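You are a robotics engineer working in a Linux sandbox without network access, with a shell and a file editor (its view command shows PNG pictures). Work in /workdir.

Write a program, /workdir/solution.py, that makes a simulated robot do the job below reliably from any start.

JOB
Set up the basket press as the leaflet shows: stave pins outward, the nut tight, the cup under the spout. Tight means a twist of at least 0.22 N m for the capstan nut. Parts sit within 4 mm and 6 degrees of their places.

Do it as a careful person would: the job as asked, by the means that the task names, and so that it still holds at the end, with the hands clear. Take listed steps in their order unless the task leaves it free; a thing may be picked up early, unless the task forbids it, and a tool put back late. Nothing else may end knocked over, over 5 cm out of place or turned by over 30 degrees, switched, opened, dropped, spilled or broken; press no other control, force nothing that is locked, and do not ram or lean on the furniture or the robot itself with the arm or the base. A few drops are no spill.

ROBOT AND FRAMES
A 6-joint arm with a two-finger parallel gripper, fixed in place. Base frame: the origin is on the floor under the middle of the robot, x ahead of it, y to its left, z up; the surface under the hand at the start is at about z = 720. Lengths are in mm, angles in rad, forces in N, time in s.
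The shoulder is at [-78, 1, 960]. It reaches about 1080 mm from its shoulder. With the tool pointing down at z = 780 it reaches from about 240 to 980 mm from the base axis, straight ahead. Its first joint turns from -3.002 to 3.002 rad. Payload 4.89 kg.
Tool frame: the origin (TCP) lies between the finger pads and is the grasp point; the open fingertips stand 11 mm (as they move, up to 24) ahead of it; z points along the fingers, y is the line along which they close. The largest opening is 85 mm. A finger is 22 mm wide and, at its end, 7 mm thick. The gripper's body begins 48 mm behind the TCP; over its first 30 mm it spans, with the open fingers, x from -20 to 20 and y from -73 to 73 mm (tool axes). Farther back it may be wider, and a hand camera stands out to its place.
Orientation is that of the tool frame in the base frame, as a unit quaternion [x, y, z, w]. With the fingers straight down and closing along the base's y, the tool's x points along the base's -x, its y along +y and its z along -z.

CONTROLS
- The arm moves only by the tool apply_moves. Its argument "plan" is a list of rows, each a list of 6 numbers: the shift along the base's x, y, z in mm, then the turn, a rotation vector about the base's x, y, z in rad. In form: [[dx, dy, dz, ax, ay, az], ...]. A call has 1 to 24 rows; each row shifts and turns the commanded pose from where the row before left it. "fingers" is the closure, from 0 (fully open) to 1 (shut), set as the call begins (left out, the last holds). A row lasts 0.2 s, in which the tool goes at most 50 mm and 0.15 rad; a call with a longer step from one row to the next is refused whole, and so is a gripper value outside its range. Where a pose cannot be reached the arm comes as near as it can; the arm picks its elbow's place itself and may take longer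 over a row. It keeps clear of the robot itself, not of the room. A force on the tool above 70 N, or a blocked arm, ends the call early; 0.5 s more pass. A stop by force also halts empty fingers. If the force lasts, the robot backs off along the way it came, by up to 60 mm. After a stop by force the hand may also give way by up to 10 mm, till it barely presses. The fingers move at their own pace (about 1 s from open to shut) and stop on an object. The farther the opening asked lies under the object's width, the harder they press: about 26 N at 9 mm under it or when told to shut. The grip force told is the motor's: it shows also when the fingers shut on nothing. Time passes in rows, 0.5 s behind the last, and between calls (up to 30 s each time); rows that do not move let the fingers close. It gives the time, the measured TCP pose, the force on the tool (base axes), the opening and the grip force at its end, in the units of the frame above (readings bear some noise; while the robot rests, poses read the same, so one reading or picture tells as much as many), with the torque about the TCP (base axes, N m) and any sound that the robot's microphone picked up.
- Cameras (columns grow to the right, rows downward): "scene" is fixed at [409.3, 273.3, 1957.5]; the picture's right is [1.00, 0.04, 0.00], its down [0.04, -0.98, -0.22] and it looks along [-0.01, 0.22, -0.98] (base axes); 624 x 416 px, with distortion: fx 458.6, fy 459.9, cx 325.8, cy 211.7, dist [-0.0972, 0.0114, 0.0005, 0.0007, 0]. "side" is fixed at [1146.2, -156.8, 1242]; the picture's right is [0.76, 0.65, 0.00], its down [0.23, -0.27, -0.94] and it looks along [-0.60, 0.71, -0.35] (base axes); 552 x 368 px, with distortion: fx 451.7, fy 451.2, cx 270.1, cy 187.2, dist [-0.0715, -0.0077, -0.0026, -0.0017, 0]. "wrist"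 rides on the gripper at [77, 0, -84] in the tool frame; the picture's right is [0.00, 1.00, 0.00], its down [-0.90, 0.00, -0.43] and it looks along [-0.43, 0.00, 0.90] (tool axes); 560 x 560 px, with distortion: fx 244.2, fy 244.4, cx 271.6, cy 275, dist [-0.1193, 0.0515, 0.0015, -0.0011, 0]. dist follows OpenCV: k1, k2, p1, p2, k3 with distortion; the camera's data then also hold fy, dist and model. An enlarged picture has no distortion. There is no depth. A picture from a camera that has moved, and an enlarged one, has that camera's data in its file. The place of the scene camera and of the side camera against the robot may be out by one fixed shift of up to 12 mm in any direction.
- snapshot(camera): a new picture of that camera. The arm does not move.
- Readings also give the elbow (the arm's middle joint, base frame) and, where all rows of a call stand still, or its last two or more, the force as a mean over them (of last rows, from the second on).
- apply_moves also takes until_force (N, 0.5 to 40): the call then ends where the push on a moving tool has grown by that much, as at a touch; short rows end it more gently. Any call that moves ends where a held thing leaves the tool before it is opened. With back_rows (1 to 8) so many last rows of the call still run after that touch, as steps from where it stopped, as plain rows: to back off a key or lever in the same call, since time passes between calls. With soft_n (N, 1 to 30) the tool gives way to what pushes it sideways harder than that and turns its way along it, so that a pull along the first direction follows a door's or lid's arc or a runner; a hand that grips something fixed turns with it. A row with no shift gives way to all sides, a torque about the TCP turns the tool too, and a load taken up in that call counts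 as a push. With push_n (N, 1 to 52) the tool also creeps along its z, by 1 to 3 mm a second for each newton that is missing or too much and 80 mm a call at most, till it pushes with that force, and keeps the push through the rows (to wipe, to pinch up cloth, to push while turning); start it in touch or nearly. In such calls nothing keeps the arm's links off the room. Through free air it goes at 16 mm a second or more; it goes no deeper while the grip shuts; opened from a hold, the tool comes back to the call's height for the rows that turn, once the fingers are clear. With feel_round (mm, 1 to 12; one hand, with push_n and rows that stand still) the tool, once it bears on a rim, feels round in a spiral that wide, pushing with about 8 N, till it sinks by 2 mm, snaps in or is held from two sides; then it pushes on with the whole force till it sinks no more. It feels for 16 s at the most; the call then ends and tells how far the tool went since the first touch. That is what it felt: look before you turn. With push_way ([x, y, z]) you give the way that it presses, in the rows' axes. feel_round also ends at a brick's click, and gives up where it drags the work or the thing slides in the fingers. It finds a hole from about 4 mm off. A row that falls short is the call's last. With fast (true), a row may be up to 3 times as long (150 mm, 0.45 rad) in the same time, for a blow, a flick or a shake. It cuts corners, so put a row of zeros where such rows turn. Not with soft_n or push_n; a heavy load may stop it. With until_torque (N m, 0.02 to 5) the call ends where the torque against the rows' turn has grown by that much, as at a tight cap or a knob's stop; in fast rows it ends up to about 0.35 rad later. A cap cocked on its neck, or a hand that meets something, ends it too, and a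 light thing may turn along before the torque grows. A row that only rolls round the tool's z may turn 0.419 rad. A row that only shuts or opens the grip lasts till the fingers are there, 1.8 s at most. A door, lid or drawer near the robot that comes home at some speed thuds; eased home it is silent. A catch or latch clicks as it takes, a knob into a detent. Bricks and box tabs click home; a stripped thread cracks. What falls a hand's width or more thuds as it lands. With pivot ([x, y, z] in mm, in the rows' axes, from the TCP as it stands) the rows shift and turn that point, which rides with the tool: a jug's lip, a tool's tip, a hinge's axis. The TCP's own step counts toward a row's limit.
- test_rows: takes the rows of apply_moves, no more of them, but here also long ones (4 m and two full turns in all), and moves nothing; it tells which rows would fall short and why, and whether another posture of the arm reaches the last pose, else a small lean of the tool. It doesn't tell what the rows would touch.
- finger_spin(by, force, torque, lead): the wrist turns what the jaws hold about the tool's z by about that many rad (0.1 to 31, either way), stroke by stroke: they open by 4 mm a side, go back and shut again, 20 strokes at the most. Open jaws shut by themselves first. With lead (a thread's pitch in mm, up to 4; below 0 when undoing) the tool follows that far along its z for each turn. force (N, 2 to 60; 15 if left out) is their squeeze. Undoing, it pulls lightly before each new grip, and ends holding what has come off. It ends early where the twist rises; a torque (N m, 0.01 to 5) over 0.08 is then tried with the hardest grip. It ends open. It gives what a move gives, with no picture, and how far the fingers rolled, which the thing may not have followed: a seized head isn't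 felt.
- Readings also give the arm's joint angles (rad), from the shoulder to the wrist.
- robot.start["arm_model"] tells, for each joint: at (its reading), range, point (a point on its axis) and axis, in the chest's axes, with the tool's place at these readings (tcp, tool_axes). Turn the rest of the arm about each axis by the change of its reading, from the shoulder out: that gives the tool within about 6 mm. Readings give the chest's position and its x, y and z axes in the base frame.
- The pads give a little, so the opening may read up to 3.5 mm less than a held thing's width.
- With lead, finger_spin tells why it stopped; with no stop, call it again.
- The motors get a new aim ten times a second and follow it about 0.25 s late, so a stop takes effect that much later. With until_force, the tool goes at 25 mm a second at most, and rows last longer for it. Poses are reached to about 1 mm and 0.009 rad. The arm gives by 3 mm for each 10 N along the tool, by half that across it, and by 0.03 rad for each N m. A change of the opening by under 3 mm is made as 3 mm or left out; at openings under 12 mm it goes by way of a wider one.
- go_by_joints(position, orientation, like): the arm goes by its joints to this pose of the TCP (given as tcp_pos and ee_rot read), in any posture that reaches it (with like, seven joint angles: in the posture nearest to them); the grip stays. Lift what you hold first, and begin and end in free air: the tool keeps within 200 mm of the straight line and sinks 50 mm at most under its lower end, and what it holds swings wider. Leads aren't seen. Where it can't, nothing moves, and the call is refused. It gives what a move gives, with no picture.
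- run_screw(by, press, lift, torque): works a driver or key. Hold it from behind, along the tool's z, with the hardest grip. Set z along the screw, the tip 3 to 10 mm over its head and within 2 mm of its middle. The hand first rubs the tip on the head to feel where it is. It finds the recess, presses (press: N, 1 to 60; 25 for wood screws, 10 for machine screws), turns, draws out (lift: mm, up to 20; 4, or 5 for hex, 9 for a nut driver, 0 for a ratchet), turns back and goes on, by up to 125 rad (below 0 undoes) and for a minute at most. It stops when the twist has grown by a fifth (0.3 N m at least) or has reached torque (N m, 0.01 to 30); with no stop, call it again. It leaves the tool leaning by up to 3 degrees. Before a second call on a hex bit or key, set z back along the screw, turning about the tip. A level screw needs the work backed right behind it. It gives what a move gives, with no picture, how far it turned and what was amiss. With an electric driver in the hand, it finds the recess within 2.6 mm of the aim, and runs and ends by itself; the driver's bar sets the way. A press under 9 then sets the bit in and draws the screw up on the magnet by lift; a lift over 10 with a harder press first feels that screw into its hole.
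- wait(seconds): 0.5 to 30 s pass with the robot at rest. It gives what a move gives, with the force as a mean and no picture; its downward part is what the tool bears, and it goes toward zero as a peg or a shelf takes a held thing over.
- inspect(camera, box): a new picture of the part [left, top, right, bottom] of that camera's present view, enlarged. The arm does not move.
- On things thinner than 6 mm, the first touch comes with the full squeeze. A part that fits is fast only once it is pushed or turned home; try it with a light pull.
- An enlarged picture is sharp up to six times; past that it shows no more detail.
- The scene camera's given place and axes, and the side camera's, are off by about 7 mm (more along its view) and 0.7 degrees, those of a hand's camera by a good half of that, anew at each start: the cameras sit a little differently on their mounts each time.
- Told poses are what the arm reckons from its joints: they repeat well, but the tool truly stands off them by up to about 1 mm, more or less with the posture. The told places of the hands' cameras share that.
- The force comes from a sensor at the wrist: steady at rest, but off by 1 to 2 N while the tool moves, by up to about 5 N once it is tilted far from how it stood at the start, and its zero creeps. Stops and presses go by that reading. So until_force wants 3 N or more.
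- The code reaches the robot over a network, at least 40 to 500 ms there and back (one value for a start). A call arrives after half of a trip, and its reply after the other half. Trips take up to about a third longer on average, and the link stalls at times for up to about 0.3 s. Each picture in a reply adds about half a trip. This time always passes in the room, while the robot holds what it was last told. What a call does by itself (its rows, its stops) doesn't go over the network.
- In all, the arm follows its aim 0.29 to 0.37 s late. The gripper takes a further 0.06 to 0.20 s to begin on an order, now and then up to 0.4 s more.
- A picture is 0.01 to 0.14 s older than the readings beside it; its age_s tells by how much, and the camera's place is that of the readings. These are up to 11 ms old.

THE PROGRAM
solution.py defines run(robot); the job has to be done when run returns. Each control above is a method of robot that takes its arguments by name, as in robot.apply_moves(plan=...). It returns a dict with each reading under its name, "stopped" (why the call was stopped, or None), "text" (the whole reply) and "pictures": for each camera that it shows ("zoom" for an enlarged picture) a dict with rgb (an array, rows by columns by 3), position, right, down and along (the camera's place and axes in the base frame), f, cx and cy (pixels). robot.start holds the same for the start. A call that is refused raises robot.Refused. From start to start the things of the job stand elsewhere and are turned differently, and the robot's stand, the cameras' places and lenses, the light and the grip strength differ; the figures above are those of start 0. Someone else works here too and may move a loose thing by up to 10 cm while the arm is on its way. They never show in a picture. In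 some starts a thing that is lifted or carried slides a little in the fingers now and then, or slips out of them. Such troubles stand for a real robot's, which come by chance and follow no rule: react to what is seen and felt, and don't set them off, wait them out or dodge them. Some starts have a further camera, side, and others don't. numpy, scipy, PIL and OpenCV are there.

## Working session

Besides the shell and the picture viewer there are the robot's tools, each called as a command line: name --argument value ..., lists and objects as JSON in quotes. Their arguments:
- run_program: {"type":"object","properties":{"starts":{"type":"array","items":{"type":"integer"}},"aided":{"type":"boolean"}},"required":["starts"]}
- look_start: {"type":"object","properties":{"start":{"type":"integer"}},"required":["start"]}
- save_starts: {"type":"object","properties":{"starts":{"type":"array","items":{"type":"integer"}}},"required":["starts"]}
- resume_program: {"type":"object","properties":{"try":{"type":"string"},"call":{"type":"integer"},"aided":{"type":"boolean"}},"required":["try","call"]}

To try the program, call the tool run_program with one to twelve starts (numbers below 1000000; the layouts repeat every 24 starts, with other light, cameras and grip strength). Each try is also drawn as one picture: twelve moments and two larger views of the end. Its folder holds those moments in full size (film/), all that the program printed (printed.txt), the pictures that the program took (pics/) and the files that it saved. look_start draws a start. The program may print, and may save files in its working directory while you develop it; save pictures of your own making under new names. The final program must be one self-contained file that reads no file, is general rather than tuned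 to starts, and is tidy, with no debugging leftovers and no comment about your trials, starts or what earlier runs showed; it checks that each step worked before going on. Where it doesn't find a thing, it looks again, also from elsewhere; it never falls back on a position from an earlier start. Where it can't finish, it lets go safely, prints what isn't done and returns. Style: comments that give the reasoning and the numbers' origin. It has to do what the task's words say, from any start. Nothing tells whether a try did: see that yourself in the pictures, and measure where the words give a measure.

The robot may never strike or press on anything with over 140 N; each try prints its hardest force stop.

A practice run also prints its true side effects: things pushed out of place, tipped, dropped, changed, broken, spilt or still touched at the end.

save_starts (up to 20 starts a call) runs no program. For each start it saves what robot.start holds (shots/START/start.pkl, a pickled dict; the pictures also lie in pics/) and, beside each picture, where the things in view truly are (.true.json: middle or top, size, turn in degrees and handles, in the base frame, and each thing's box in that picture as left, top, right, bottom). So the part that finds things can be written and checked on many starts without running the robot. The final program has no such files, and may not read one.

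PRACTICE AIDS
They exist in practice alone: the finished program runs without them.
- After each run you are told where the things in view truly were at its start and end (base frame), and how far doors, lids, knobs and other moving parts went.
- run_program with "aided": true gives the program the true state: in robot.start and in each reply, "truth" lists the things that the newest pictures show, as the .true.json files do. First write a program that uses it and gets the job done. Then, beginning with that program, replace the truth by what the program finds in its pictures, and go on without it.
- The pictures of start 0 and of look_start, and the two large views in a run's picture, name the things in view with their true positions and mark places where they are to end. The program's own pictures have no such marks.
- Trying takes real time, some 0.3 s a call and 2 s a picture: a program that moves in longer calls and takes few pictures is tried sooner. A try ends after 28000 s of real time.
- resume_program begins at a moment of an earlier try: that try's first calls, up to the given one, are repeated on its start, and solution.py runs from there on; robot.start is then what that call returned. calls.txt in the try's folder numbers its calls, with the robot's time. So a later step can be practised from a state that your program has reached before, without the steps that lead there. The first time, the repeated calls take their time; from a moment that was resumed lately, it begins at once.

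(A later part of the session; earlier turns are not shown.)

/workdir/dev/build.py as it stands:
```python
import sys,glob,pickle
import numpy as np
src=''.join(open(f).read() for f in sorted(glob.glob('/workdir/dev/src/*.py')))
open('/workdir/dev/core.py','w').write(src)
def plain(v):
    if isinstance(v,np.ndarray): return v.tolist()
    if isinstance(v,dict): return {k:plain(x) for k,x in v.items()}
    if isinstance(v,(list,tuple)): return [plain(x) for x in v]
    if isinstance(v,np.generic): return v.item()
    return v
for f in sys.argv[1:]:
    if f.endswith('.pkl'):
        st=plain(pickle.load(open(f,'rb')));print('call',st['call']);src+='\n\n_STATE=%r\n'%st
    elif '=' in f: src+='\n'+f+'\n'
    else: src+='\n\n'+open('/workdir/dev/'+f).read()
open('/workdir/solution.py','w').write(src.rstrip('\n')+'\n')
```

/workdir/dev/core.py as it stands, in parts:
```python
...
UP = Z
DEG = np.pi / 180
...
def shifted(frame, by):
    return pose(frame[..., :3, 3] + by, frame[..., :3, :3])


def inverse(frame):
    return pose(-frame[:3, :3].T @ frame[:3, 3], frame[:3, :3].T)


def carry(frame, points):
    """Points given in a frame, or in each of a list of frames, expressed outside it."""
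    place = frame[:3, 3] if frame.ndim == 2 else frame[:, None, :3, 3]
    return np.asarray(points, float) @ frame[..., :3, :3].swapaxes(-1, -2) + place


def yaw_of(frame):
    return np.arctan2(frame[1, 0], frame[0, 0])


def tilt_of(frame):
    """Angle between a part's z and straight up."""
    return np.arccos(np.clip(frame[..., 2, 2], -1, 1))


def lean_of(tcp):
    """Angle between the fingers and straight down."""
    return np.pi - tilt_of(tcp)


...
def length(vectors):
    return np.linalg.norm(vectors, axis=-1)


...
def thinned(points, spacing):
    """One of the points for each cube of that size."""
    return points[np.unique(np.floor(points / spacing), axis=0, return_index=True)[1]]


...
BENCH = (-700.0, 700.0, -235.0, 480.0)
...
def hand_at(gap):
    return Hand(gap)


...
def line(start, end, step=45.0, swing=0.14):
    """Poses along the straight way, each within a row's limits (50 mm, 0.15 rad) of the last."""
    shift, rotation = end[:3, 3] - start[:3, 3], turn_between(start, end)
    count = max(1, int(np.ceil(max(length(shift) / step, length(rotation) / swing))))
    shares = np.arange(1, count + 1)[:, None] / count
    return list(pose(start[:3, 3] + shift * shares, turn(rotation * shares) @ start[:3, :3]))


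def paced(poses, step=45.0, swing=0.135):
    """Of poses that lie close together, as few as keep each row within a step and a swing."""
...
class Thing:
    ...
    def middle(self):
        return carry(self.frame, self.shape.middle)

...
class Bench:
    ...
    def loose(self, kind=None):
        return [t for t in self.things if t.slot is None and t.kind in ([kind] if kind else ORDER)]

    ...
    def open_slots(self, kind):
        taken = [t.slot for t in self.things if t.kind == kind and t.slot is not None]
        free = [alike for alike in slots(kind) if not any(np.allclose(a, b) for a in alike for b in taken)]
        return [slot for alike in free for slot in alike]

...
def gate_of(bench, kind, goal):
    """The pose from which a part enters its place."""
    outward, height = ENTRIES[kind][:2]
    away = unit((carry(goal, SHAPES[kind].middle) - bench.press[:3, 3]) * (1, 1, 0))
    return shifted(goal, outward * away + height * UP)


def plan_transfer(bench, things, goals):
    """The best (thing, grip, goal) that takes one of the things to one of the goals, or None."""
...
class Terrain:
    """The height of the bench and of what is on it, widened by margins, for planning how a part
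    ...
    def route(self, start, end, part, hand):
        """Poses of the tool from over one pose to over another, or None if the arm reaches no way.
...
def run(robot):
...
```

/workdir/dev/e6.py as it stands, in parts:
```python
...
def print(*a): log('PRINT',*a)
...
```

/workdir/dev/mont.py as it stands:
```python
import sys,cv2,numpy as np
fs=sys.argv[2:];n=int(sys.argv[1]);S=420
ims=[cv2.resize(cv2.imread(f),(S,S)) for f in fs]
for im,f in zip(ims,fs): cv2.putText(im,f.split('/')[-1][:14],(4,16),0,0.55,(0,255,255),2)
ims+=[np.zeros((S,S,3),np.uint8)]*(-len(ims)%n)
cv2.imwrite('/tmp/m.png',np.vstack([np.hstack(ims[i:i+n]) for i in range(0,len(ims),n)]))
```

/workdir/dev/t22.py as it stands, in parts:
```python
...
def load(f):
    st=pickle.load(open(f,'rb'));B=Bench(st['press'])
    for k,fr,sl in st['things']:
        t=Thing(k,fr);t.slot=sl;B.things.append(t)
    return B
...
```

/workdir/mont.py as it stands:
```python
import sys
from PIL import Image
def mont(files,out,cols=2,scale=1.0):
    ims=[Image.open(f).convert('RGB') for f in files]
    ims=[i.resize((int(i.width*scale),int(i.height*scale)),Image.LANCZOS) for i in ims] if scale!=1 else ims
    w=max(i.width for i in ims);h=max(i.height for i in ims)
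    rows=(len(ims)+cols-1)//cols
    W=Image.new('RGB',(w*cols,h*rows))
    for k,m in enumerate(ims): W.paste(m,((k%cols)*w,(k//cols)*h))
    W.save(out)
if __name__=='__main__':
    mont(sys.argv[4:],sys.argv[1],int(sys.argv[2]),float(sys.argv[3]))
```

```bash
cd /workdir/dev; python3 build.py; cp -r src src_043; cp ../solution.py clean_043.py; md5sum ../solution.py; tail -n 9 ../solution.py
```

```text
bbb544823160adcbc4bab3ad723d4799  ../solution.py

def run(robot):
    job = Job(robot)
    try:
        job.work()
        print("The press is set up.")
    except Exception as reason:  # whatever ends the work, the hand must let go and stand clear
        job.stand_clear()
        print(f"Stopped: {reason}. Not done: {', '.join(job.left_to_do()) or 'to put that right'}.")
```

run_program --starts '[57,58,59,60,61,62,63,64]'

```text
start 57: the program ran to its end; ended at 2046 s after 960 calls; force stops 0; side effects: none; picture: runs/043_start57/film.png
truly, at the start (base frame, mm): press stave middle [491.0, 295.0, 769.0], turned 48.0 degrees; press stave middle [554.0, 421.0, 769.0], turned -63.0 degrees; press stave middle [341.0, 622.0, 769.0], turned -15.0 degrees; press stave middle [729.0, 321.0, 769.0], turned 94.0 degrees; press stave middle [249.0, 339.0, 769.0], turned -101.0 degrees; press stave middle [388.0, 449.0, 769.0], turned 120.0 degrees; press stave middle [256.0, 252.0, 769.0], turned 71.0 degrees; press stave middle [296.0, 223.0, 769.0], turned 135.0 degrees; press stave middle [240.0, 454.0, 769.0], turned -176.0 degrees; press stave middle [516.0, 487.0, 769.0], turned 171.0 degrees; steel hoop middle [948.0, 32.0, 729.0], turned 60.0 degrees; pulp bag middle [130.0, 414.0, 745.0], turned 136.0 degrees; half plate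 middle [630.0, -84.0, 734.0], turned 132.0 degrees; pressing block middle [404.0, 113.0, 735.0], turned -118.0 degrees; pulp bag middle [366.0, 279.0, 745.0], turned 101.0 degrees; half plate middle [886.0, -204.0, 734.0], turned -84.0 degrees
truly, at the end (base frame, mm): press stave middle [525.0, 187.0, 841.0], turned 99.0 degrees; press stave middle [626.0, 135.0, 841.0], turned -153.0 degrees; press stave middle [562.0, 261.0, 841.0], turned 27.0 degrees; press stave middle [544.0, 148.0, 841.0], turned 135.0 degrees; press stave middle [531.0, 230.0, 841.0], turned 63.0 degrees; press stave middle [583.0, 128.0, 841.0], turned 171.0 degrees; press stave middle [644.0, 248.0, 841.0], turned -45.0 degrees; press stave middle [664.0, 209.0, 841.0], turned -81.0 degrees; press stave middle [657.0, 166.0, 841.0], turned -117.0 degrees; press stave middle [605.0, 267.0, 841.0], turned -9.0 degrees; steel hoop middle [595.0, 197.0, 873.0], turned -45.0 degrees; pulp bag middle [618.0, 220.0, 835.0], turned -44.0 degrees; half plate middle [618.0, 220.0, 874.0], turned -45.0 degrees; pressing block middle [609.0, 182.0, 903.0], turned 135.0 degrees; pulp bag middle [569.0, 177.0, 835.0], turned 133.0 degrees; half plate middle [572.0, 175.0, 874.0], turned 135.0 degrees
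Trying again: the hand met something on its way.
Trying again: the bag isn't seen in its place.
Trying again: the stave has left the fingers.
Trying again: the block has left the fingers.
The press is set up.

start 58: the program ran to its end; ended at 1629 s after 821 calls; force stops 0; side effects: none; picture: runs/043_start58/film.png
truly, at the start (base frame, mm): press stave middle [804.0, 393.0, 769.0], turned -6.0 degrees; press stave middle [698.0, 520.0, 769.0], turned -17.0 degrees; press stave middle [408.0, 385.0, 769.0], turned 133.0 degrees; press stave middle [654.0, 243.0, 769.0], turned 168.0 degrees; press stave middle [349.0, 375.0, 769.0], turned 31.0 degrees; press stave middle [515.0, 600.0, 769.0], turned 126.0 degrees; press stave middle [786.0, 328.0, 769.0], turned 171.0 degrees; press stave middle [590.0, 232.0, 769.0], turned 112.0 degrees; press stave middle [867.0, 254.0, 769.0], turned -86.0 degrees; press stave middle [550.0, 208.0, 769.0], turned -39.0 degrees; steel hoop middle [1092.0, -138.0, 729.0], turned -21.0 degrees; pulp bag middle [440.0, 296.0, 745.0], turned 60.0 degrees; half plate middle [956.0, 4.0, 734.0], turned 56.0 degrees; pressing block middle [601.0, 71.0, 735.0], turned 4.0 degrees; pulp bag middle [512.0, 168.0, 745.0], turned -45.0 degrees; half plate middle [971.0, -264.0, 734.0], turned 112.0 degrees
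truly, at the end (base frame, mm): press stave middle [782.0, 232.0, 841.0], turned -9.0 degrees; press stave middle [833.0, 131.0, 841.0], turned -117.0 degrees; press stave middle [840.0, 174.0, 841.0], turned -81.0 degrees; press stave middle [701.0, 152.0, 841.0], turned 99.0 degrees; press stave middle [820.0, 213.0, 841.0], turned -45.0 degrees; press stave middle [803.0, 100.0, 841.0], turned -153.0 degrees; press stave middle [708.0, 195.0, 841.0], turned 63.0 degrees; press stave middle [720.0, 113.0, 841.0], turned 135.0 degrees; press stave middle [759.0, 93.0, 841.0], turned 171.0 degrees; press stave middle [739.0, 226.0, 841.0], turned 27.0 degrees; steel hoop middle [771.0, 163.0, 873.0], turned 135.0 degrees; pulp bag middle [749.0, 139.0, 835.0], turned 135.0 degrees; half plate middle [749.0, 140.0, 874.0], turned 135.0 degrees; pressing block middle [786.0, 148.0, 903.0], turned 136.0 degrees; pulp bag middle [794.0, 187.0, 835.0], turned -45.0 degrees; half plate middle [794.0, 186.0, 874.0], turned -45.0 degrees
Trying again: the stave has left the fingers.
Trying again: the stave has left the fingers.
Trying again: the hoop has left the fingers.
The press is set up.

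start 59: the program ran to its end; ended at 1607 s after 856 calls; force stops 0; side effects: none; picture: runs/043_start59/film.png
truly, at the start (base frame, mm): press stave middle [348.0, 628.0, 769.0], turned -46.0 degrees; press stave middle [736.0, 358.0, 769.0], turned 166.0 degrees; press stave middle [381.0, 491.0, 769.0], turned -163.0 degrees; press stave middle [666.0, 397.0, 769.0], turned -48.0 degrees; press stave middle [603.0, 347.0, 769.0], turned 3.0 degrees; press stave middle [556.0, 290.0, 769.0], turned 55.0 degrees; press stave middle [225.0, 383.0, 769.0], turned -172.0 degrees; press stave middle [520.0, 86.0, 769.0], turned -13.0 degrees; press stave middle [596.0, 591.0, 769.0], turned -47.0 degrees; press stave middle [528.0, 652.0, 769.0], turned -39.0 degrees; steel hoop middle [1023.0, -143.0, 729.0], turned 135.0 degrees; pulp bag middle [307.0, 359.0, 745.0], turned -145.0 degrees; half plate middle [739.0, -78.0, 734.0], turned -50.0 degrees; pressing block middle [446.0, 168.0, 735.0], turned 78.0 degrees; pulp bag middle [481.0, 250.0, 745.0], turned 135.0 degrees; half plate middle [841.0, -192.0, 734.0], turned 83.0 degrees
truly, at the end (base frame, mm): press stave middle [715.0, 248.0, 841.0], turned -45.0 degrees; press stave middle [727.0, 167.0, 841.0], turned -117.0 degrees; press stave middle [697.0, 135.0, 841.0], turned -153.0 degrees; press stave middle [654.0, 128.0, 841.0], turned 170.0 degrees; press stave middle [615.0, 148.0, 841.0], turned 135.0 degrees; press stave middle [633.0, 261.0, 841.0], turned 27.0 degrees; press stave middle [595.0, 187.0, 841.0], turned 99.0 degrees; press stave middle [735.0, 209.0, 841.0], turned -81.0 degrees; press stave middle [602.0, 229.0, 841.0], turned 63.0 degrees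; press stave middle [676.0, 268.0, 841.0], turned -9.0 degrees; steel hoop middle [667.0, 199.0, 873.0], turned 135.0 degrees; pulp bag middle [641.0, 175.0, 835.0], turned 135.0 degrees; half plate middle [688.0, 221.0, 874.0], turned -45.0 degrees; pressing block middle [680.0, 181.0, 903.0], turned 135.0 degrees; pulp bag middle [689.0, 221.0, 835.0], turned -42.0 degrees; half plate middle [642.0, 175.0, 874.0], turned 135.0 degrees
Trying again: the stave doesn't go down into its place.
The press is set up.

start 60: the program ran to its end; ended at 2508 s after 1134 calls; force stops 0; side effects: none; picture: runs/043_start60/film.png
truly, at the start (base frame, mm): press stave middle [470.0, 77.0, 769.0], turned -165.0 degrees; press stave middle [392.0, 446.0, 769.0], turned -94.0 degrees; press stave middle [677.0, 427.0, 769.0], turned -126.0 degrees; press stave middle [357.0, 280.0, 769.0], turned -1.0 degrees; press stave middle [437.0, 626.0, 769.0], turned 120.0 degrees; press stave middle [496.0, 428.0, 769.0], turned -44.0 degrees; press stave middle [468.0, 529.0, 769.0], turned -150.0 degrees; press stave middle [333.0, 527.0, 769.0], turned 77.0 degrees; press stave middle [753.0, 328.0, 769.0], turned 159.0 degrees; press stave middle [400.0, 581.0, 769.0], turned -32.0 degrees; steel hoop middle [1075.0, -103.0, 729.0], turned -139.0 degrees; pulp bag middle [304.0, 388.0, 745.0], turned -124.0 degrees; half plate middle [960.0, 92.0, 734.0], turned -67.0 degrees; pressing block middle [440.0, 254.0, 735.0], turned 168.0 degrees; pulp bag middle [529.0, 202.0, 745.0], turned -143.0 degrees; half plate middle [873.0, -252.0, 734.0], turned 52.0 degrees
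truly, at the end (base frame, mm): press stave middle [711.0, 232.0, 841.0], turned -9.0 degrees; press stave middle [668.0, 226.0, 841.0], turned 27.0 degrees; press stave middle [630.0, 151.0, 841.0], turned 99.0 degrees; press stave middle [732.0, 100.0, 841.0], turned -153.0 degrees; press stave middle [770.0, 174.0, 841.0], turned -81.0 degrees; press stave middle [650.0, 112.0, 841.0], turned 135.0 degrees; press stave middle [689.0, 93.0, 841.0], turned 171.0 degrees; press stave middle [637.0, 194.0, 841.0], turned 63.0 degrees; press stave middle [763.0, 130.0, 841.0], turned -117.0 degrees; press stave middle [750.0, 212.0, 841.0], turned -45.0 degrees; steel hoop middle [699.0, 163.0, 873.0], turned 135.0 degrees; pulp bag middle [677.0, 137.0, 835.0], turned 140.0 degrees; half plate middle [723.0, 186.0, 874.0], turned -45.0 degrees; pressing block middle [686.0, 179.0, 903.0], turned -45.0 degrees; pulp bag middle [722.0, 189.0, 835.0], turned -42.0 degrees; half plate middle [678.0, 139.0, 874.0], turned 135.0 degrees
Trying again: the stave has slid too far in the fingers.
Trying again: the stave has left the fingers.
Trying again: the stave has left the fingers.
Trying again: the disc doesn't go down into its place.
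The press is set up.

start 61: the program ran to its end; ended at 1763 s after 804 calls; force stops 0; side effects: none; picture: runs/043_start61/film.png
truly, at the start (base frame, mm): press stave middle [425.0, -52.0, 769.0], turned 118.0 degrees; press stave middle [589.0, 129.0, 769.0], turned -149.0 degrees; press stave middle [874.0, -59.0, 769.0], turned -21.0 degrees; press stave middle [416.0, -363.0, 769.0], turned 119.0 degrees; press stave middle [536.0, -40.0, 769.0], turned 175.0 degrees; press stave middle [625.0, -201.0, 769.0], turned 124.0 degrees; press stave middle [446.0, 149.0, 769.0], turned -21.0 degrees; press stave middle [474.0, -63.0, 769.0], turned 176.0 degrees; press stave middle [784.0, 157.0, 769.0], turned -17.0 degrees; press stave middle [772.0, -321.0, 769.0], turned 124.0 degrees; steel hoop middle [601.0, -819.0, 729.0], turned -67.0 degrees; pulp bag middle [486.0, 46.0, 745.0], turned 171.0 degrees; half plate middle [486.0, -618.0, 734.0], turned -124.0 degrees; pressing block middle [432.0, -252.0, 735.0], turned -1.0 degrees; pulp bag middle [475.0, -147.0, 745.0], turned -16.0 degrees; half plate middle [435.0, -783.0, 734.0], turned 103.0 degrees
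truly, at the end (base frame, mm): press stave middle [195.0, -46.0, 54.0], turned -112.0 degrees; press stave middle [632.0, -263.0, 841.0], turned -18.0 degrees; press stave middle [680.0, -330.0, 841.0], turned -90.0 degrees; press stave middle [539.0, -329.0, 841.0], turned 90.0 degrees; press stave middle [542.0, -48.0, 769.0], turned -171.0 degrees; press stave middle [625.0, -201.0, 769.0], turned 124.0 degrees; press stave middle [588.0, -397.0, 841.0], turned 162.0 degrees; press stave middle [511.0, -26.0, 727.0], turned -37.0 degrees; press stave middle [588.0, -263.0, 841.0], turned 18.0 degrees; press stave middle [772.0, -321.0, 769.0], turned 124.0 degrees; steel hoop middle [601.0, -819.0, 729.0], turned -67.0 degrees; pulp bag middle [577.0, -331.0, 835.0], turned 90.0 degrees; half plate middle [486.0, -618.0, 734.0], turned -124.0 degrees; pressing block middle [432.0, -252.0, 735.0], turned -1.0 degrees; pulp bag middle [643.0, -330.0, 835.0], turned -90.0 degrees; half plate middle [435.0, -783.0, 734.0], turned 103.0 degrees
Trying again: the stave has left the fingers.
Stopped: a stave isn't found. Not done: place the staves, place the hoop, place the plates, place the blocks, place the disc, place the nut, place the cup, tighten the nut.

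start 62: the program ran to its end; ended at 1511 s after 836 calls; force stops 0; side effects: none; picture: runs/043_start62/film.png
truly, at the start (base frame, mm): press stave middle [224.0, 477.0, 769.0], turned 11.0 degrees; press stave middle [338.0, 554.0, 769.0], turned 175.0 degrees; press stave middle [310.0, 385.0, 769.0], turned -128.0 degrees; press stave middle [568.0, 132.0, 769.0], turned 135.0 degrees; press stave middle [797.0, 303.0, 769.0], turned 69.0 degrees; press stave middle [429.0, 678.0, 769.0], turned -9.0 degrees; press stave middle [484.0, 606.0, 769.0], turned 92.0 degrees; press stave middle [265.0, 320.0, 769.0], turned -76.0 degrees; press stave middle [688.0, 389.0, 769.0], turned -39.0 degrees; press stave middle [605.0, 459.0, 769.0], turned -99.0 degrees; steel hoop middle [1020.0, 33.0, 729.0], turned 79.0 degrees; pulp bag middle [150.0, 456.0, 745.0], turned 140.0 degrees; half plate middle [737.0, -63.0, 734.0], turned 119.0 degrees; pressing block middle [472.0, 154.0, 735.0], turned 7.0 degrees; pulp bag middle [378.0, 293.0, 745.0], turned -28.0 degrees; half plate middle [879.0, -179.0, 734.0], turned -123.0 degrees
truly, at the end (base frame, mm): press stave middle [618.0, 163.0, 841.0], turned 171.0 degrees; press stave middle [661.0, 171.0, 841.0], turned -153.0 degrees; press stave middle [579.0, 184.0, 841.0], turned 135.0 degrees; press stave middle [597.0, 296.0, 841.0], turned 27.0 degrees; press stave middle [698.0, 245.0, 841.0], turned -81.0 degrees; press stave middle [640.0, 303.0, 841.0], turned -9.0 degrees; press stave middle [567.0, 265.0, 841.0], turned 63.0 degrees; press stave middle [560.0, 222.0, 841.0], turned 99.0 degrees; press stave middle [692.0, 201.0, 841.0], turned -117.0 degrees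; press stave middle [679.0, 283.0, 841.0], turned -45.0 degrees; steel hoop middle [630.0, 232.0, 873.0], turned -45.0 degrees; pulp bag middle [653.0, 256.0, 835.0], turned -44.0 degrees; half plate middle [652.0, 255.0, 874.0], turned -45.0 degrees; pressing block middle [644.0, 217.0, 903.0], turned -45.0 degrees; pulp bag middle [605.0, 211.0, 835.0], turned 136.0 degrees; half plate middle [605.0, 211.0, 874.0], turned 135.0 degrees
Trying again: the hand met something on its way.
The press is set up.

start 63: the program ran to its end; ended at 1419 s after 823 calls; force stops 0; side effects: none; picture: runs/043_start63/film.png
truly, at the start (base frame, mm): press stave middle [716.0, 77.0, 769.0], turned -58.0 degrees; press stave middle [853.0, -241.0, 769.0], turned -32.0 degrees; press stave middle [456.0, -137.0, 769.0], turned 76.0 degrees; press stave middle [611.0, -499.0, 769.0], turned 158.0 degrees; press stave middle [581.0, -541.0, 769.0], turned -20.0 degrees; press stave middle [657.0, -250.0, 769.0], turned 163.0 degrees; press stave middle [817.0, -131.0, 769.0], turned 43.0 degrees; press stave middle [678.0, -387.0, 769.0], turned -163.0 degrees; press stave middle [678.0, -459.0, 769.0], turned 53.0 degrees; press stave middle [385.0, -246.0, 769.0], turned 124.0 degrees; steel hoop middle [301.0, -626.0, 729.0], turned -128.0 degrees; pulp bag middle [629.0, -23.0, 745.0], turned -63.0 degrees; half plate middle [208.0, -469.0, 734.0], turned -146.0 degrees; pressing block middle [597.0, -156.0, 735.0], turned -43.0 degrees; pulp bag middle [528.0, -91.0, 745.0], turned 145.0 degrees; half plate middle [49.0, -635.0, 734.0], turned -40.0 degrees
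truly, at the end (base frame, mm): press stave middle [470.0, -313.0, 841.0], turned 8.0 degrees; press stave middle [432.0, -332.0, 841.0], turned 45.0 degrees; press stave middle [412.0, -371.0, 841.0], turned 81.0 degrees; press stave middle [550.0, -393.0, 841.0], turned -99.0 degrees; press stave middle [513.0, -320.0, 841.0], turned -27.0 degrees; press stave middle [531.0, -432.0, 841.0], turned -135.0 degrees; press stave middle [543.0, -349.0, 841.0], turned -63.0 degrees; press stave middle [492.0, -451.0, 841.0], turned -171.0 degrees; press stave middle [449.0, -444.0, 841.0], turned 153.0 degrees; press stave middle [417.0, -414.0, 841.0], turned 117.0 degrees; steel hoop middle [481.0, -385.0, 873.0], turned 45.0 degrees; pulp bag middle [504.0, -405.0, 835.0], turned -136.0 degrees; half plate middle [504.0, -405.0, 874.0], turned -137.0 degrees; pressing block middle [497.0, -366.0, 903.0], turned 44.0 degrees; pulp bag middle [457.0, -359.0, 835.0], turned 45.0 degrees; half plate middle [457.0, -360.0, 874.0], turned 45.0 degrees
Trying again: the hand met something on its way.
Trying again: the hoop isn't seen in its place.
The press is set up.

start 64: the program ran to its end; ended at 1447 s after 830 calls; force stops 0; side effects: none; picture: runs/043_start64/film.png
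truly, at the start (base frame, mm): press stave middle [500.0, 646.0, 769.0], turned -1.0 degrees; press stave middle [452.0, 749.0, 769.0], turned 48.0 degrees; press stave middle [507.0, 395.0, 769.0], turned -28.0 degrees; press stave middle [434.0, 411.0, 769.0], turned 37.0 degrees; press stave middle [731.0, 605.0, 769.0], turned -102.0 degrees; press stave middle [808.0, 520.0, 769.0], turned -53.0 degrees; press stave middle [541.0, 681.0, 769.0], turned -95.0 degrees; press stave middle [611.0, 510.0, 769.0], turned 91.0 degrees; press stave middle [465.0, 469.0, 769.0], turned -138.0 degrees; press stave middle [406.0, 489.0, 769.0], turned 144.0 degrees; steel hoop middle [1108.0, 77.0, 729.0], turned 91.0 degrees; pulp bag middle [292.0, 617.0, 745.0], turned 51.0 degrees; half plate middle [882.0, 25.0, 734.0], turned 169.0 degrees; pressing block middle [678.0, 191.0, 735.0], turned 91.0 degrees; pulp bag middle [573.0, 326.0, 745.0], turned -139.0 degrees; half plate middle [1037.0, -143.0, 734.0], turned 12.0 degrees
truly, at the end (base frame, mm): press stave middle [834.0, 272.0, 841.0], turned -117.0 degrees; press stave middle [701.0, 293.0, 841.0], turned 99.0 degrees; press stave middle [721.0, 254.0, 841.0], turned 135.0 degrees; press stave middle [820.0, 354.0, 841.0], turned -45.0 degrees; press stave middle [802.0, 241.0, 841.0], turned -153.0 degrees; press stave middle [739.0, 367.0, 841.0], turned 27.0 degrees; press stave middle [760.0, 234.0, 841.0], turned 171.0 degrees; press stave middle [781.0, 373.0, 841.0], turned -9.0 degrees; press stave middle [840.0, 315.0, 841.0], turned -81.0 degrees; press stave middle [708.0, 336.0, 841.0], turned 63.0 degrees; steel hoop middle [771.0, 304.0, 873.0], turned 135.0 degrees; pulp bag middle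 [748.0, 280.0, 835.0], turned 135.0 degrees; half plate middle [748.0, 281.0, 874.0], turned 135.0 degrees; pressing block middle [753.0, 319.0, 903.0], turned 136.0 degrees; pulp bag middle [794.0, 327.0, 835.0], turned -45.0 degrees; half plate middle [793.0, 329.0, 874.0], turned -45.0 degrees
The press is set up.
```

```bash
cd /workdir/dev; python3 - <<'E'
import json,numpy as np,glob,os
fs=sorted(glob.glob('../runs/043_start61/pics/*_zoom.json'),key=lambda f:int(os.path.basename(f).split('_')[0]))
for f in fs:
    n=int(os.path.basename(f).split('_')[0])
    if 200<n<360:
        j=json.load(open(f));print(n,np.round(j['position']).astype(int).tolist(),end=' | ')
E
```

```text
208 [526, -232, 1051] | 210 [366, -266, 977] | 215 [367, -266, 868] | 219 [496, -220, 966] | 223 [542, -220, 965] | 224 [542, -220, 965] | 232 [543, -220, 1040] | 235 [544, 107, 978] | 241 [546, 109, 868] | 245 [471, -403, 973] | 249 [488, -361, 973] | 250 [488, -361, 973] | 258 [488, -358, 1047] | 260 [771, -22, 978] | 265 [771, -23, 868] | 269 [722, -220, 967] | 273 [676, -222, 966] | 274 [676, -222, 966] | 281 [676, -220, 1040] | 283 [677, 184, 977] | 289 [678, 187, 868] | 292 [470, -255, 967] | 296 [485, -300, 966] | 297 [485, -300, 966] | 305 [485, -300, 1041] | 308 [582, -65, 977] | 313 [582, -65, 867] | 318 [665, -20, 1070] | 320 [538, 86, 1070] | 322 [383, 28, 1070] | 324 [356, -135, 1070] | 326 [482, -240, 1070] | 329 [638, -182, 1095] | 332 [472, -71, 1129] | 334 [420, 190, 1159] | 336 [415, 31, 1159] | 339 [417, -124, 1158] | 341 [425, -287, 1159] | 343 [433, -455, 1159] | 345 [436, -626, 1158] | 347 [392, -698, 1133] | 349 [532, -682, 1117] | 351 [560, -574, 1144] | 353 [606, -461, 1159] | 355 [601, -293, 1159] | 357 [596, -129, 1159] | 359 [595, 33, 1159] | 
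```

View /workdir/runs/043_start61/film.png

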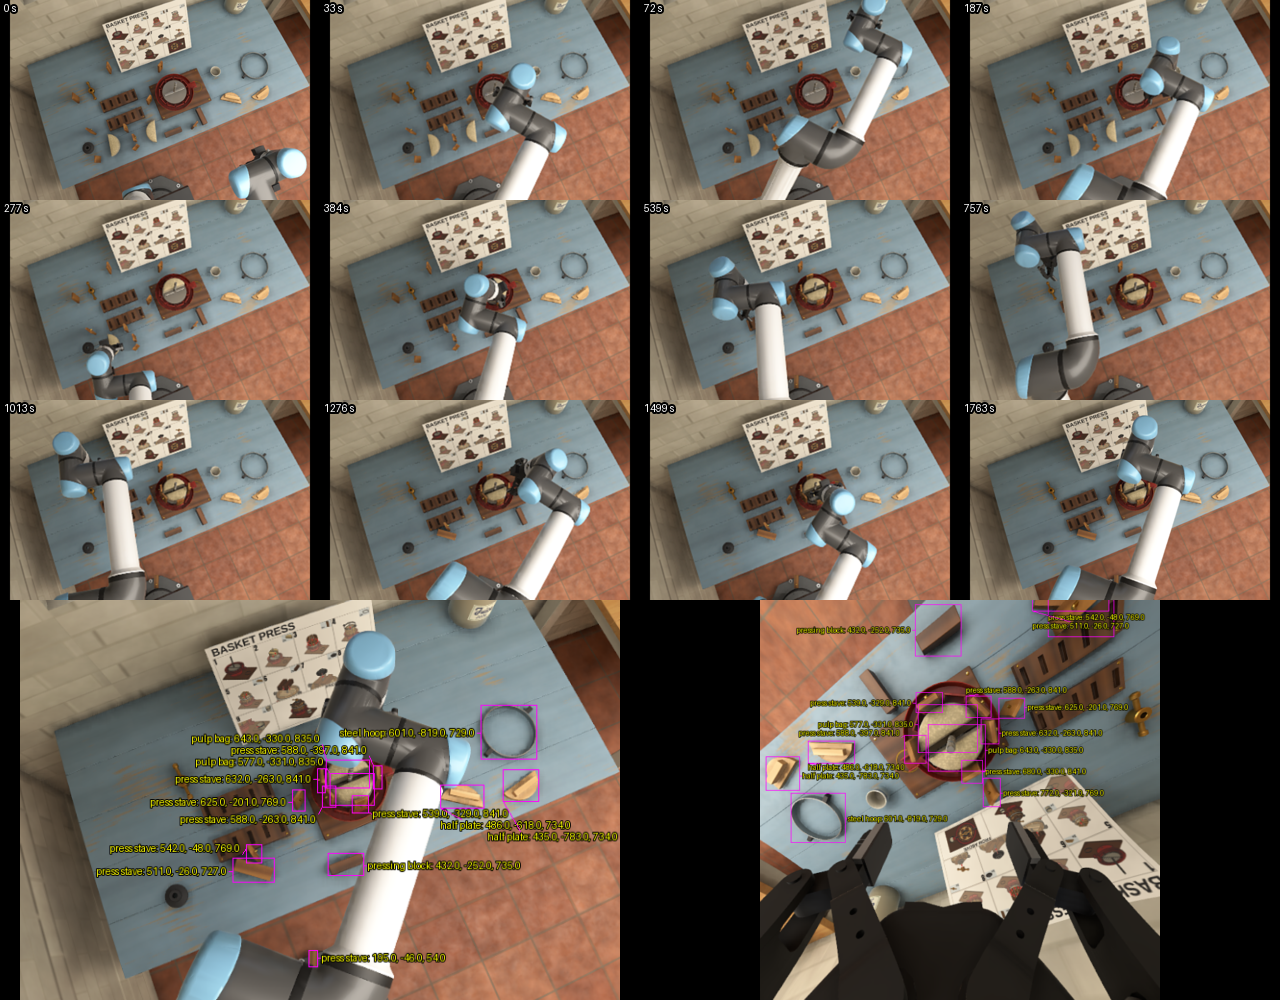

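```bash
cd /workdir/dev; D=../runs/043_start61/pics; python3 mont.py 4 $D/308_zoom.png $D/313_zoom.png $D/318_zoom.png $D/320_zoom.png $D/322_zoom.png $D/324_zoom.png $D/326_zoom.png $D/332_zoom.png; python3 - <<'E'
import json,numpy as np
for n in (308,313):
    j=json.load(open('../runs/043_start61/pics/%d_zoom.json'%n));print(n,np.round(j['position']),np.round(j['along'],2),np.round(j['right'],2))
E
sed -n 250,275p ../runs/043_start61/calls.txt | tr '\n' '|'
```

```text
308 [582. -65. 977.] [-0.74  0.05 -0.67] [-0.06 -1.   -0.  ]
313 [582. -65. 867.] [-0.75  0.04 -0.66] [-0.06 -1.   -0.  ]
250 477.7 s apply_moves|251 482.3 s apply_moves|252 483.4 s apply_moves|253 485.4 s apply_moves|254 485.6 s inspect|255 486.9 s apply_moves|256 492.8 s apply_moves|257 493.0 s inspect|258 494.2 s apply_moves|259 496.8 s apply_moves|260 497.9 s apply_moves|261 498.0 s inspect|262 498.3 s inspect|263 499.5 s apply_moves|264 500.7 s apply_moves|265 504.2 s apply_moves|266 505.8 s apply_moves|267 507.7 s apply_moves|268 509.1 s apply_moves|269 509.2 s inspect|270 516.2 s apply_moves|271 519.0 s apply_moves|272 519.2 s inspect|273 520.4 s apply_moves|274 524.8 s apply_moves|275 526.0 s apply_moves|
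```

View /tmp/m.png

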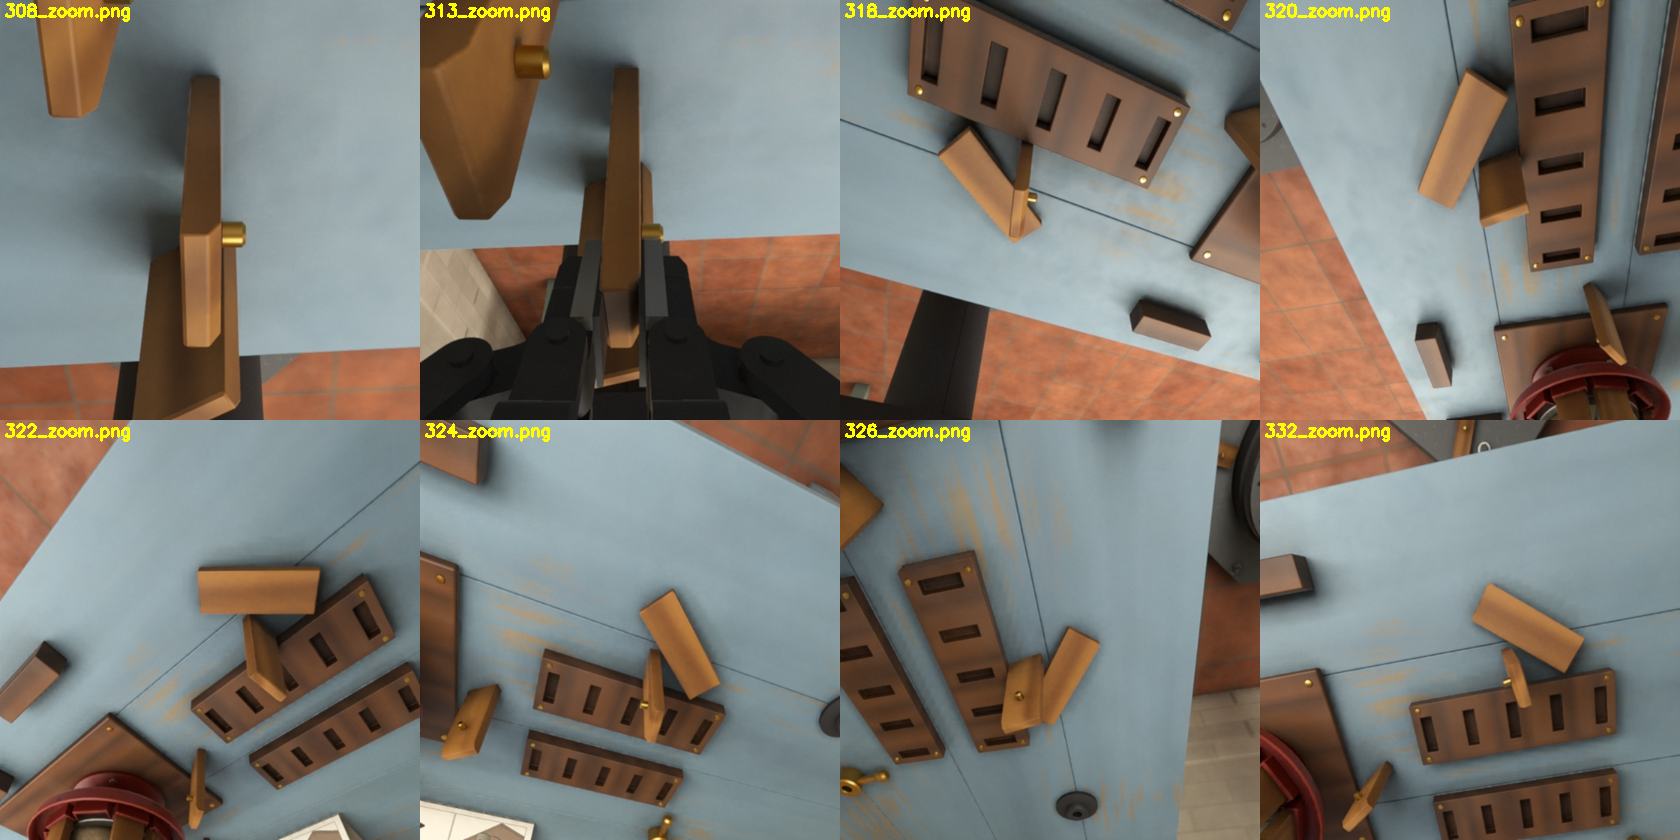

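```bash
cd /workdir/dev; ls ../runs/036_start37/state*stave* | head -12; cat > t49.py <<'E'
from t22 import *
import glob
f=sorted(glob.glob('../runs/036_start37/state*stave*'))[0]
B=load(f);P=B.press
for t in B.loose('stave'): print(t.middle,carry(inverse(P),t.middle),'edge',round(carry(inverse(P),t.middle)[1]-BENCH[2]))
def seat(p,slotxy):
    t=min(B.loose('stave'),key=lambda t:length(t.middle[:2]-p))
    s=min(B.open_slots('stave'),key=lambda s:length((P@s)[:2,3]-slotxy));t.slot=s;t.frame=P@s
for p,s in (((589,129),(632,-263)),((874,-59),(680,-330)),((416,-363),(539,-329)),((446,149),(588,-397)),((784,157),(588,-263))): seat(np.array(p),np.array(s))
th,g,goal=plan_transfer(B,B.loose('stave'),[P@s for s in B.open_slots('stave')]);print('plan',th.middle,goal[:3,3])
th=min(B.loose('stave'),key=lambda t:length(t.middle[:2]-(474,-63)))
_,g,goal=plan_transfer(B,[th],[P@s for s in B.open_slots('stave')]);print(goal[:3,3],lean_of(th.frame@g.local)/DEG)
held=inverse(g.local);sh=th.shape;part=carry(held,np.r_[sh.hull,thinned(sh.cloud,8.0)])
tcp=shifted(th.frame@g.local,8*UP)
w=Terrain(B,th).route(tcp,gate_of(B,'stave',goal)@g.local,part,hand_at(10).skin)
for p in [tcp]+line(tcp,w[0],20)+paced(w,25): print(carry(p@held,(0,0,0)),round(yaw_of(p@held)/DEG),round(tilt_of(p@held)/DEG))
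E
python3 t49.py
```

```text
../runs/036_start37/state_0124_stave.pkl
../runs/036_start37/state_0146_stave.pkl
../runs/036_start37/state_0173_stave.pkl
../runs/036_start37/state_0195_stave.pkl
../runs/036_start37/state_0218_stave.pkl
../runs/036_start37/state_0241_stave.pkl
../runs/036_start37/state_0264_stave.pkl
../runs/036_start37/state_0287_stave.pkl
../runs/036_start37/state_0317_stave.pkl
../runs/036_start37/state_0340_stave.pkl
../runs/036_start37/state_0360_stave.pkl
[445.85 146.66 769.  ] [-476.62 -164.72   49.  ] edge 70
[588.35 131.95 769.  ] [-461.97  -22.23   49.  ] edge 213
[873.42 -63.05 769.  ] [-267.09  262.93   49.  ] edge 498
[783.24 153.22 769.  ] [-483.33  172.66   49.  ] edge 408
[ 775.5  -319.66  769.  ] [-10.44 165.13  49.  ] edge 400
[428.93 -50.68 769.  ] [-279.27 -181.57   49.  ] edge 53
[ 628.25 -198.92  769.  ] [-131.12   17.82   49.  ] edge 253
[537.25 -36.96 769.  ] [-293.04  -73.25   49.  ] edge 162
[ 419.42 -361.92  769.  ] [  31.97 -190.93   49.  ] edge 44
[474.76 -59.35 769.  ] [-270.62 -135.73   49.  ] edge 99
plan [474.76 -59.35 769.  ] [ 631.08 -393.86  792.  ]
[ 631.08 -393.86  792.  ] 22.5
[474.76 -59.35 728.  ] 176 0
[474.76 -59.35 746.24] 176 0
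[474.76 -59.35 764.48] 176 0
[474.76 -59.35 782.72] 176 0
[474.76 -59.35 800.97] 176 0
[474.76 -59.35 819.21] 176 0
[474.76 -59.35 837.45] 176 0
[492.04 -57.79 825.27] 177 0
[499.47 -65.08 804.6 ] 177 0
[506.9  -72.35 783.93] 178 0
[514.33 -79.64 763.26] 178 1
[533.55 -92.46 758.28] 180 1
[ 554.49 -102.81  758.92] -178 1
[ 575.37 -113.17  758.99] -176 2
[ 596.22 -123.55  759.04] -174 2
[ 615.9  -135.52  759.08] -173 2
[ 633.87 -149.85  759.11] -171 2
[ 654.63 -160.26  759.09] -170 2
[ 675.37 -170.67  757.88] -168 2
[ 692.26 -182.08  743.54] -167 2
[ 710.56 -195.87  740.62] -166 2
[ 731.28 -206.3   740.62] -165 2
[ 741.63 -227.14  740.62] -165 2
[ 746.19 -236.41  757.1 ] -165 2
[ 746.17 -246.76  777.77] -165 2
[ 748.7  -256.51  798.44] -165 2
[ 753.29 -265.78  819.11] -164 2
[ 760.17 -279.67  836.91] -164 2
[ 760.96 -302.76  837.51] -164 2
[ 758.94 -327.47  837.54] -164 2
[ 738.03 -337.9   837.55] -164 2
[ 719.9  -352.26  829.05] -164 1
[ 703.24 -368.74  830.67] -163 1
[ 686.51 -385.23  830.61] -163 1
[ 669.71 -401.71  830.52] -162 1
[ 653.49 -418.63  828.68] -161 0
[ 645.28 -437.61  828.6 ] -162 0
```

```bash
cd /workdir/dev; cat > rv.py <<'E'
# moments before each review of a clean run -> /tmp/m.png
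import json,numpy as np,glob,os,sys,subprocess
out=[]
for d in sys.argv[1:]:
    fs=sorted(glob.glob(d+'/pics/*_zoom.json'),key=lambda f:int(os.path.basename(f).split('_')[0]))
    n=np.array([int(os.path.basename(f).split('_')[0]) for f in fs]);p=np.array([json.load(open(f))['position'] for f in fs])
    high=(p[:,2]>1040)&(np.r_[np.linalg.norm(np.diff(p,axis=0),axis=1),99]>30)
    i=30
    while i<len(n)-8:
        if high[i:i+6].all() and (np.diff(n[i:i+7])<=4).all() and not(high[i+1:i+7].all() and (np.diff(n[i+1:i+8])<=4).all() and p[i,2]<1060):
            print(d,'review at',n[i],'before',[(int(a),b.round().astype(int).tolist()) for a,b in zip(n[i-3:i],p[i-3:i])])
            out+=[f[:-4]+'png' for f in fs[i-3:i]+[fs[i+6]]];i+=7
            while i<len(n) and high[i] and n[i]-n[i-1]<=4: i+=1
        else: i+=1
subprocess.run(['python3','/workdir/dev/mont.py','4']+out[:16])
E
python3 rv.py ../runs/043_start57 ../runs/043_start62 | cut -c1-220
```

```text
../runs/043_start57 review at 131 before [(115, [491, 258, 944]), (120, [241, 504, 852]), (126, [242, 504, 931])]
../runs/043_start57 review at 179 before [(162, [656, 86, 927]), (163, [656, 86, 928]), (175, [654, 84, 1013])]
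../runs/043_start57 review at 461 before [(449, [644, 315, 1040]), (451, [295, 354, 977]), (457, [296, 353, 868])]
../runs/043_start57 review at 510 before [(490, [512, 294, 966]), (491, [512, 294, 966]), (498, [511, 294, 1041])]
../runs/043_start57 review at 542 before [(524, [396, 217, 1130]), (530, [449, 264, 862]), (533, [229, 405, 812])]
../runs/043_start57 review at 693 before [(680, [526, 98, 1094]), (682, [610, -91, 936]), (688, [610, -90, 826])]
../runs/043_start62 review at 355 before [(340, [511, 257, 980]), (347, [510, 256, 1054]), (349, [498, 64, 970])]
```

View /tmp/m.png

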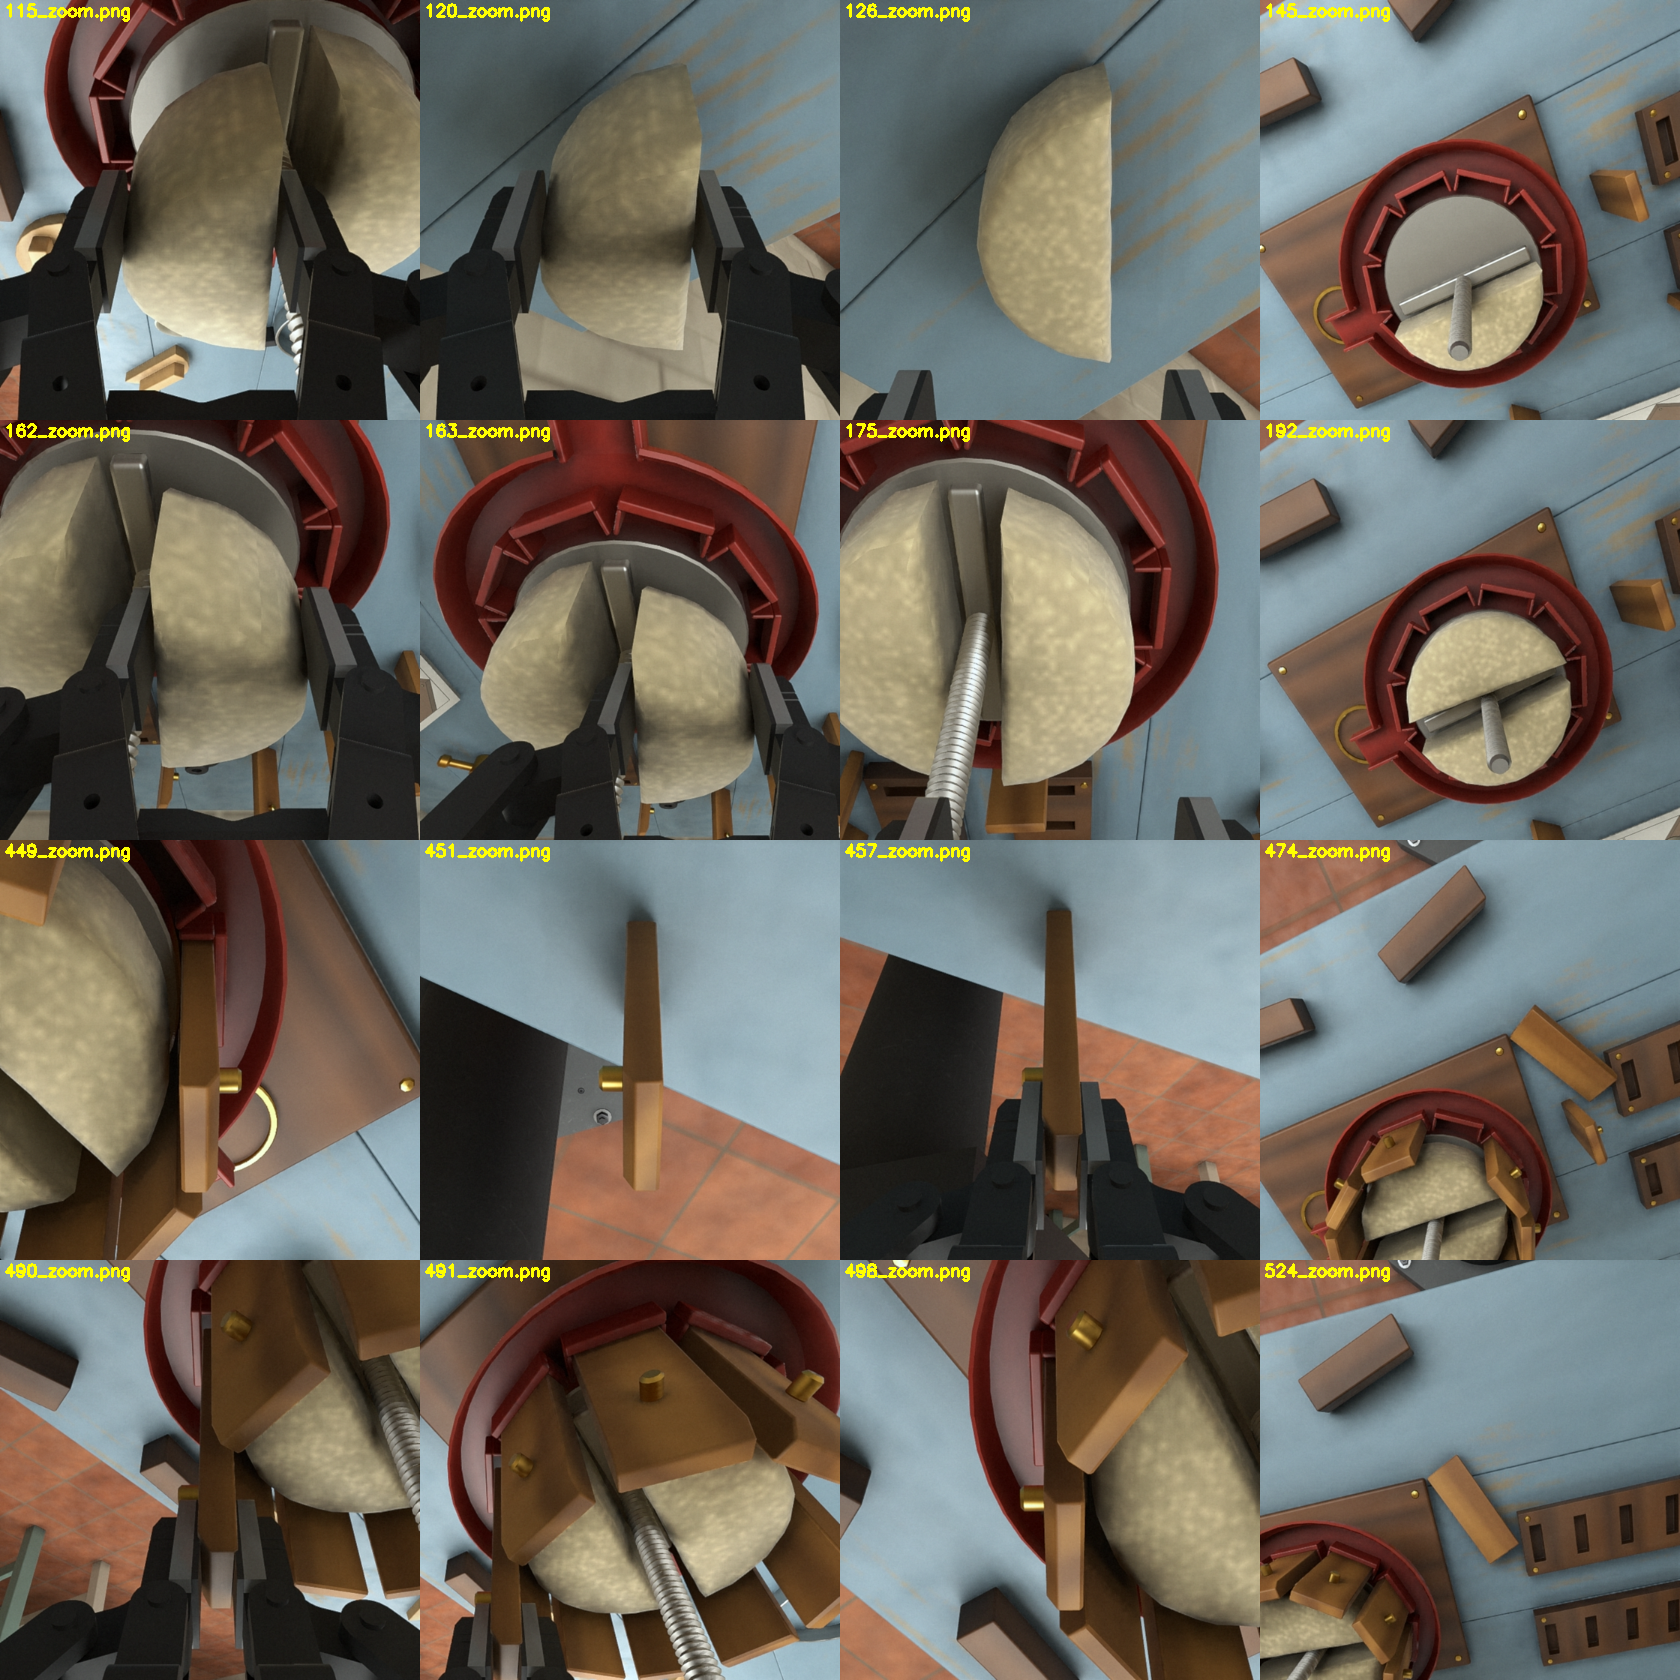

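```bash
cd /workdir/dev; python3 rv.py ../runs/043_start62 ../runs/043_start63 ../runs/043_start59 | cut -c1-220; python3 -c "
import cv2;i=cv2.imread('/tmp/m.png');cv2.imwrite('/tmp/m.png',cv2.resize(i,None,fx=.8,fy=.8,interpolation=cv2.INTER_AREA))"
```

```text
../runs/043_start62 review at 355 before [(340, [511, 257, 980]), (347, [510, 256, 1054]), (349, [498, 64, 970])]
../runs/043_start63 review at 420 before [(393, [376, -324, 979]), (413, [375, -323, 1054]), (415, [291, -639, 941])]
../runs/043_start63 review at 461 before [(449, [471, -394, 1115]), (453, [470, -394, 1010]), (454, [470, -394, 1010])]
```

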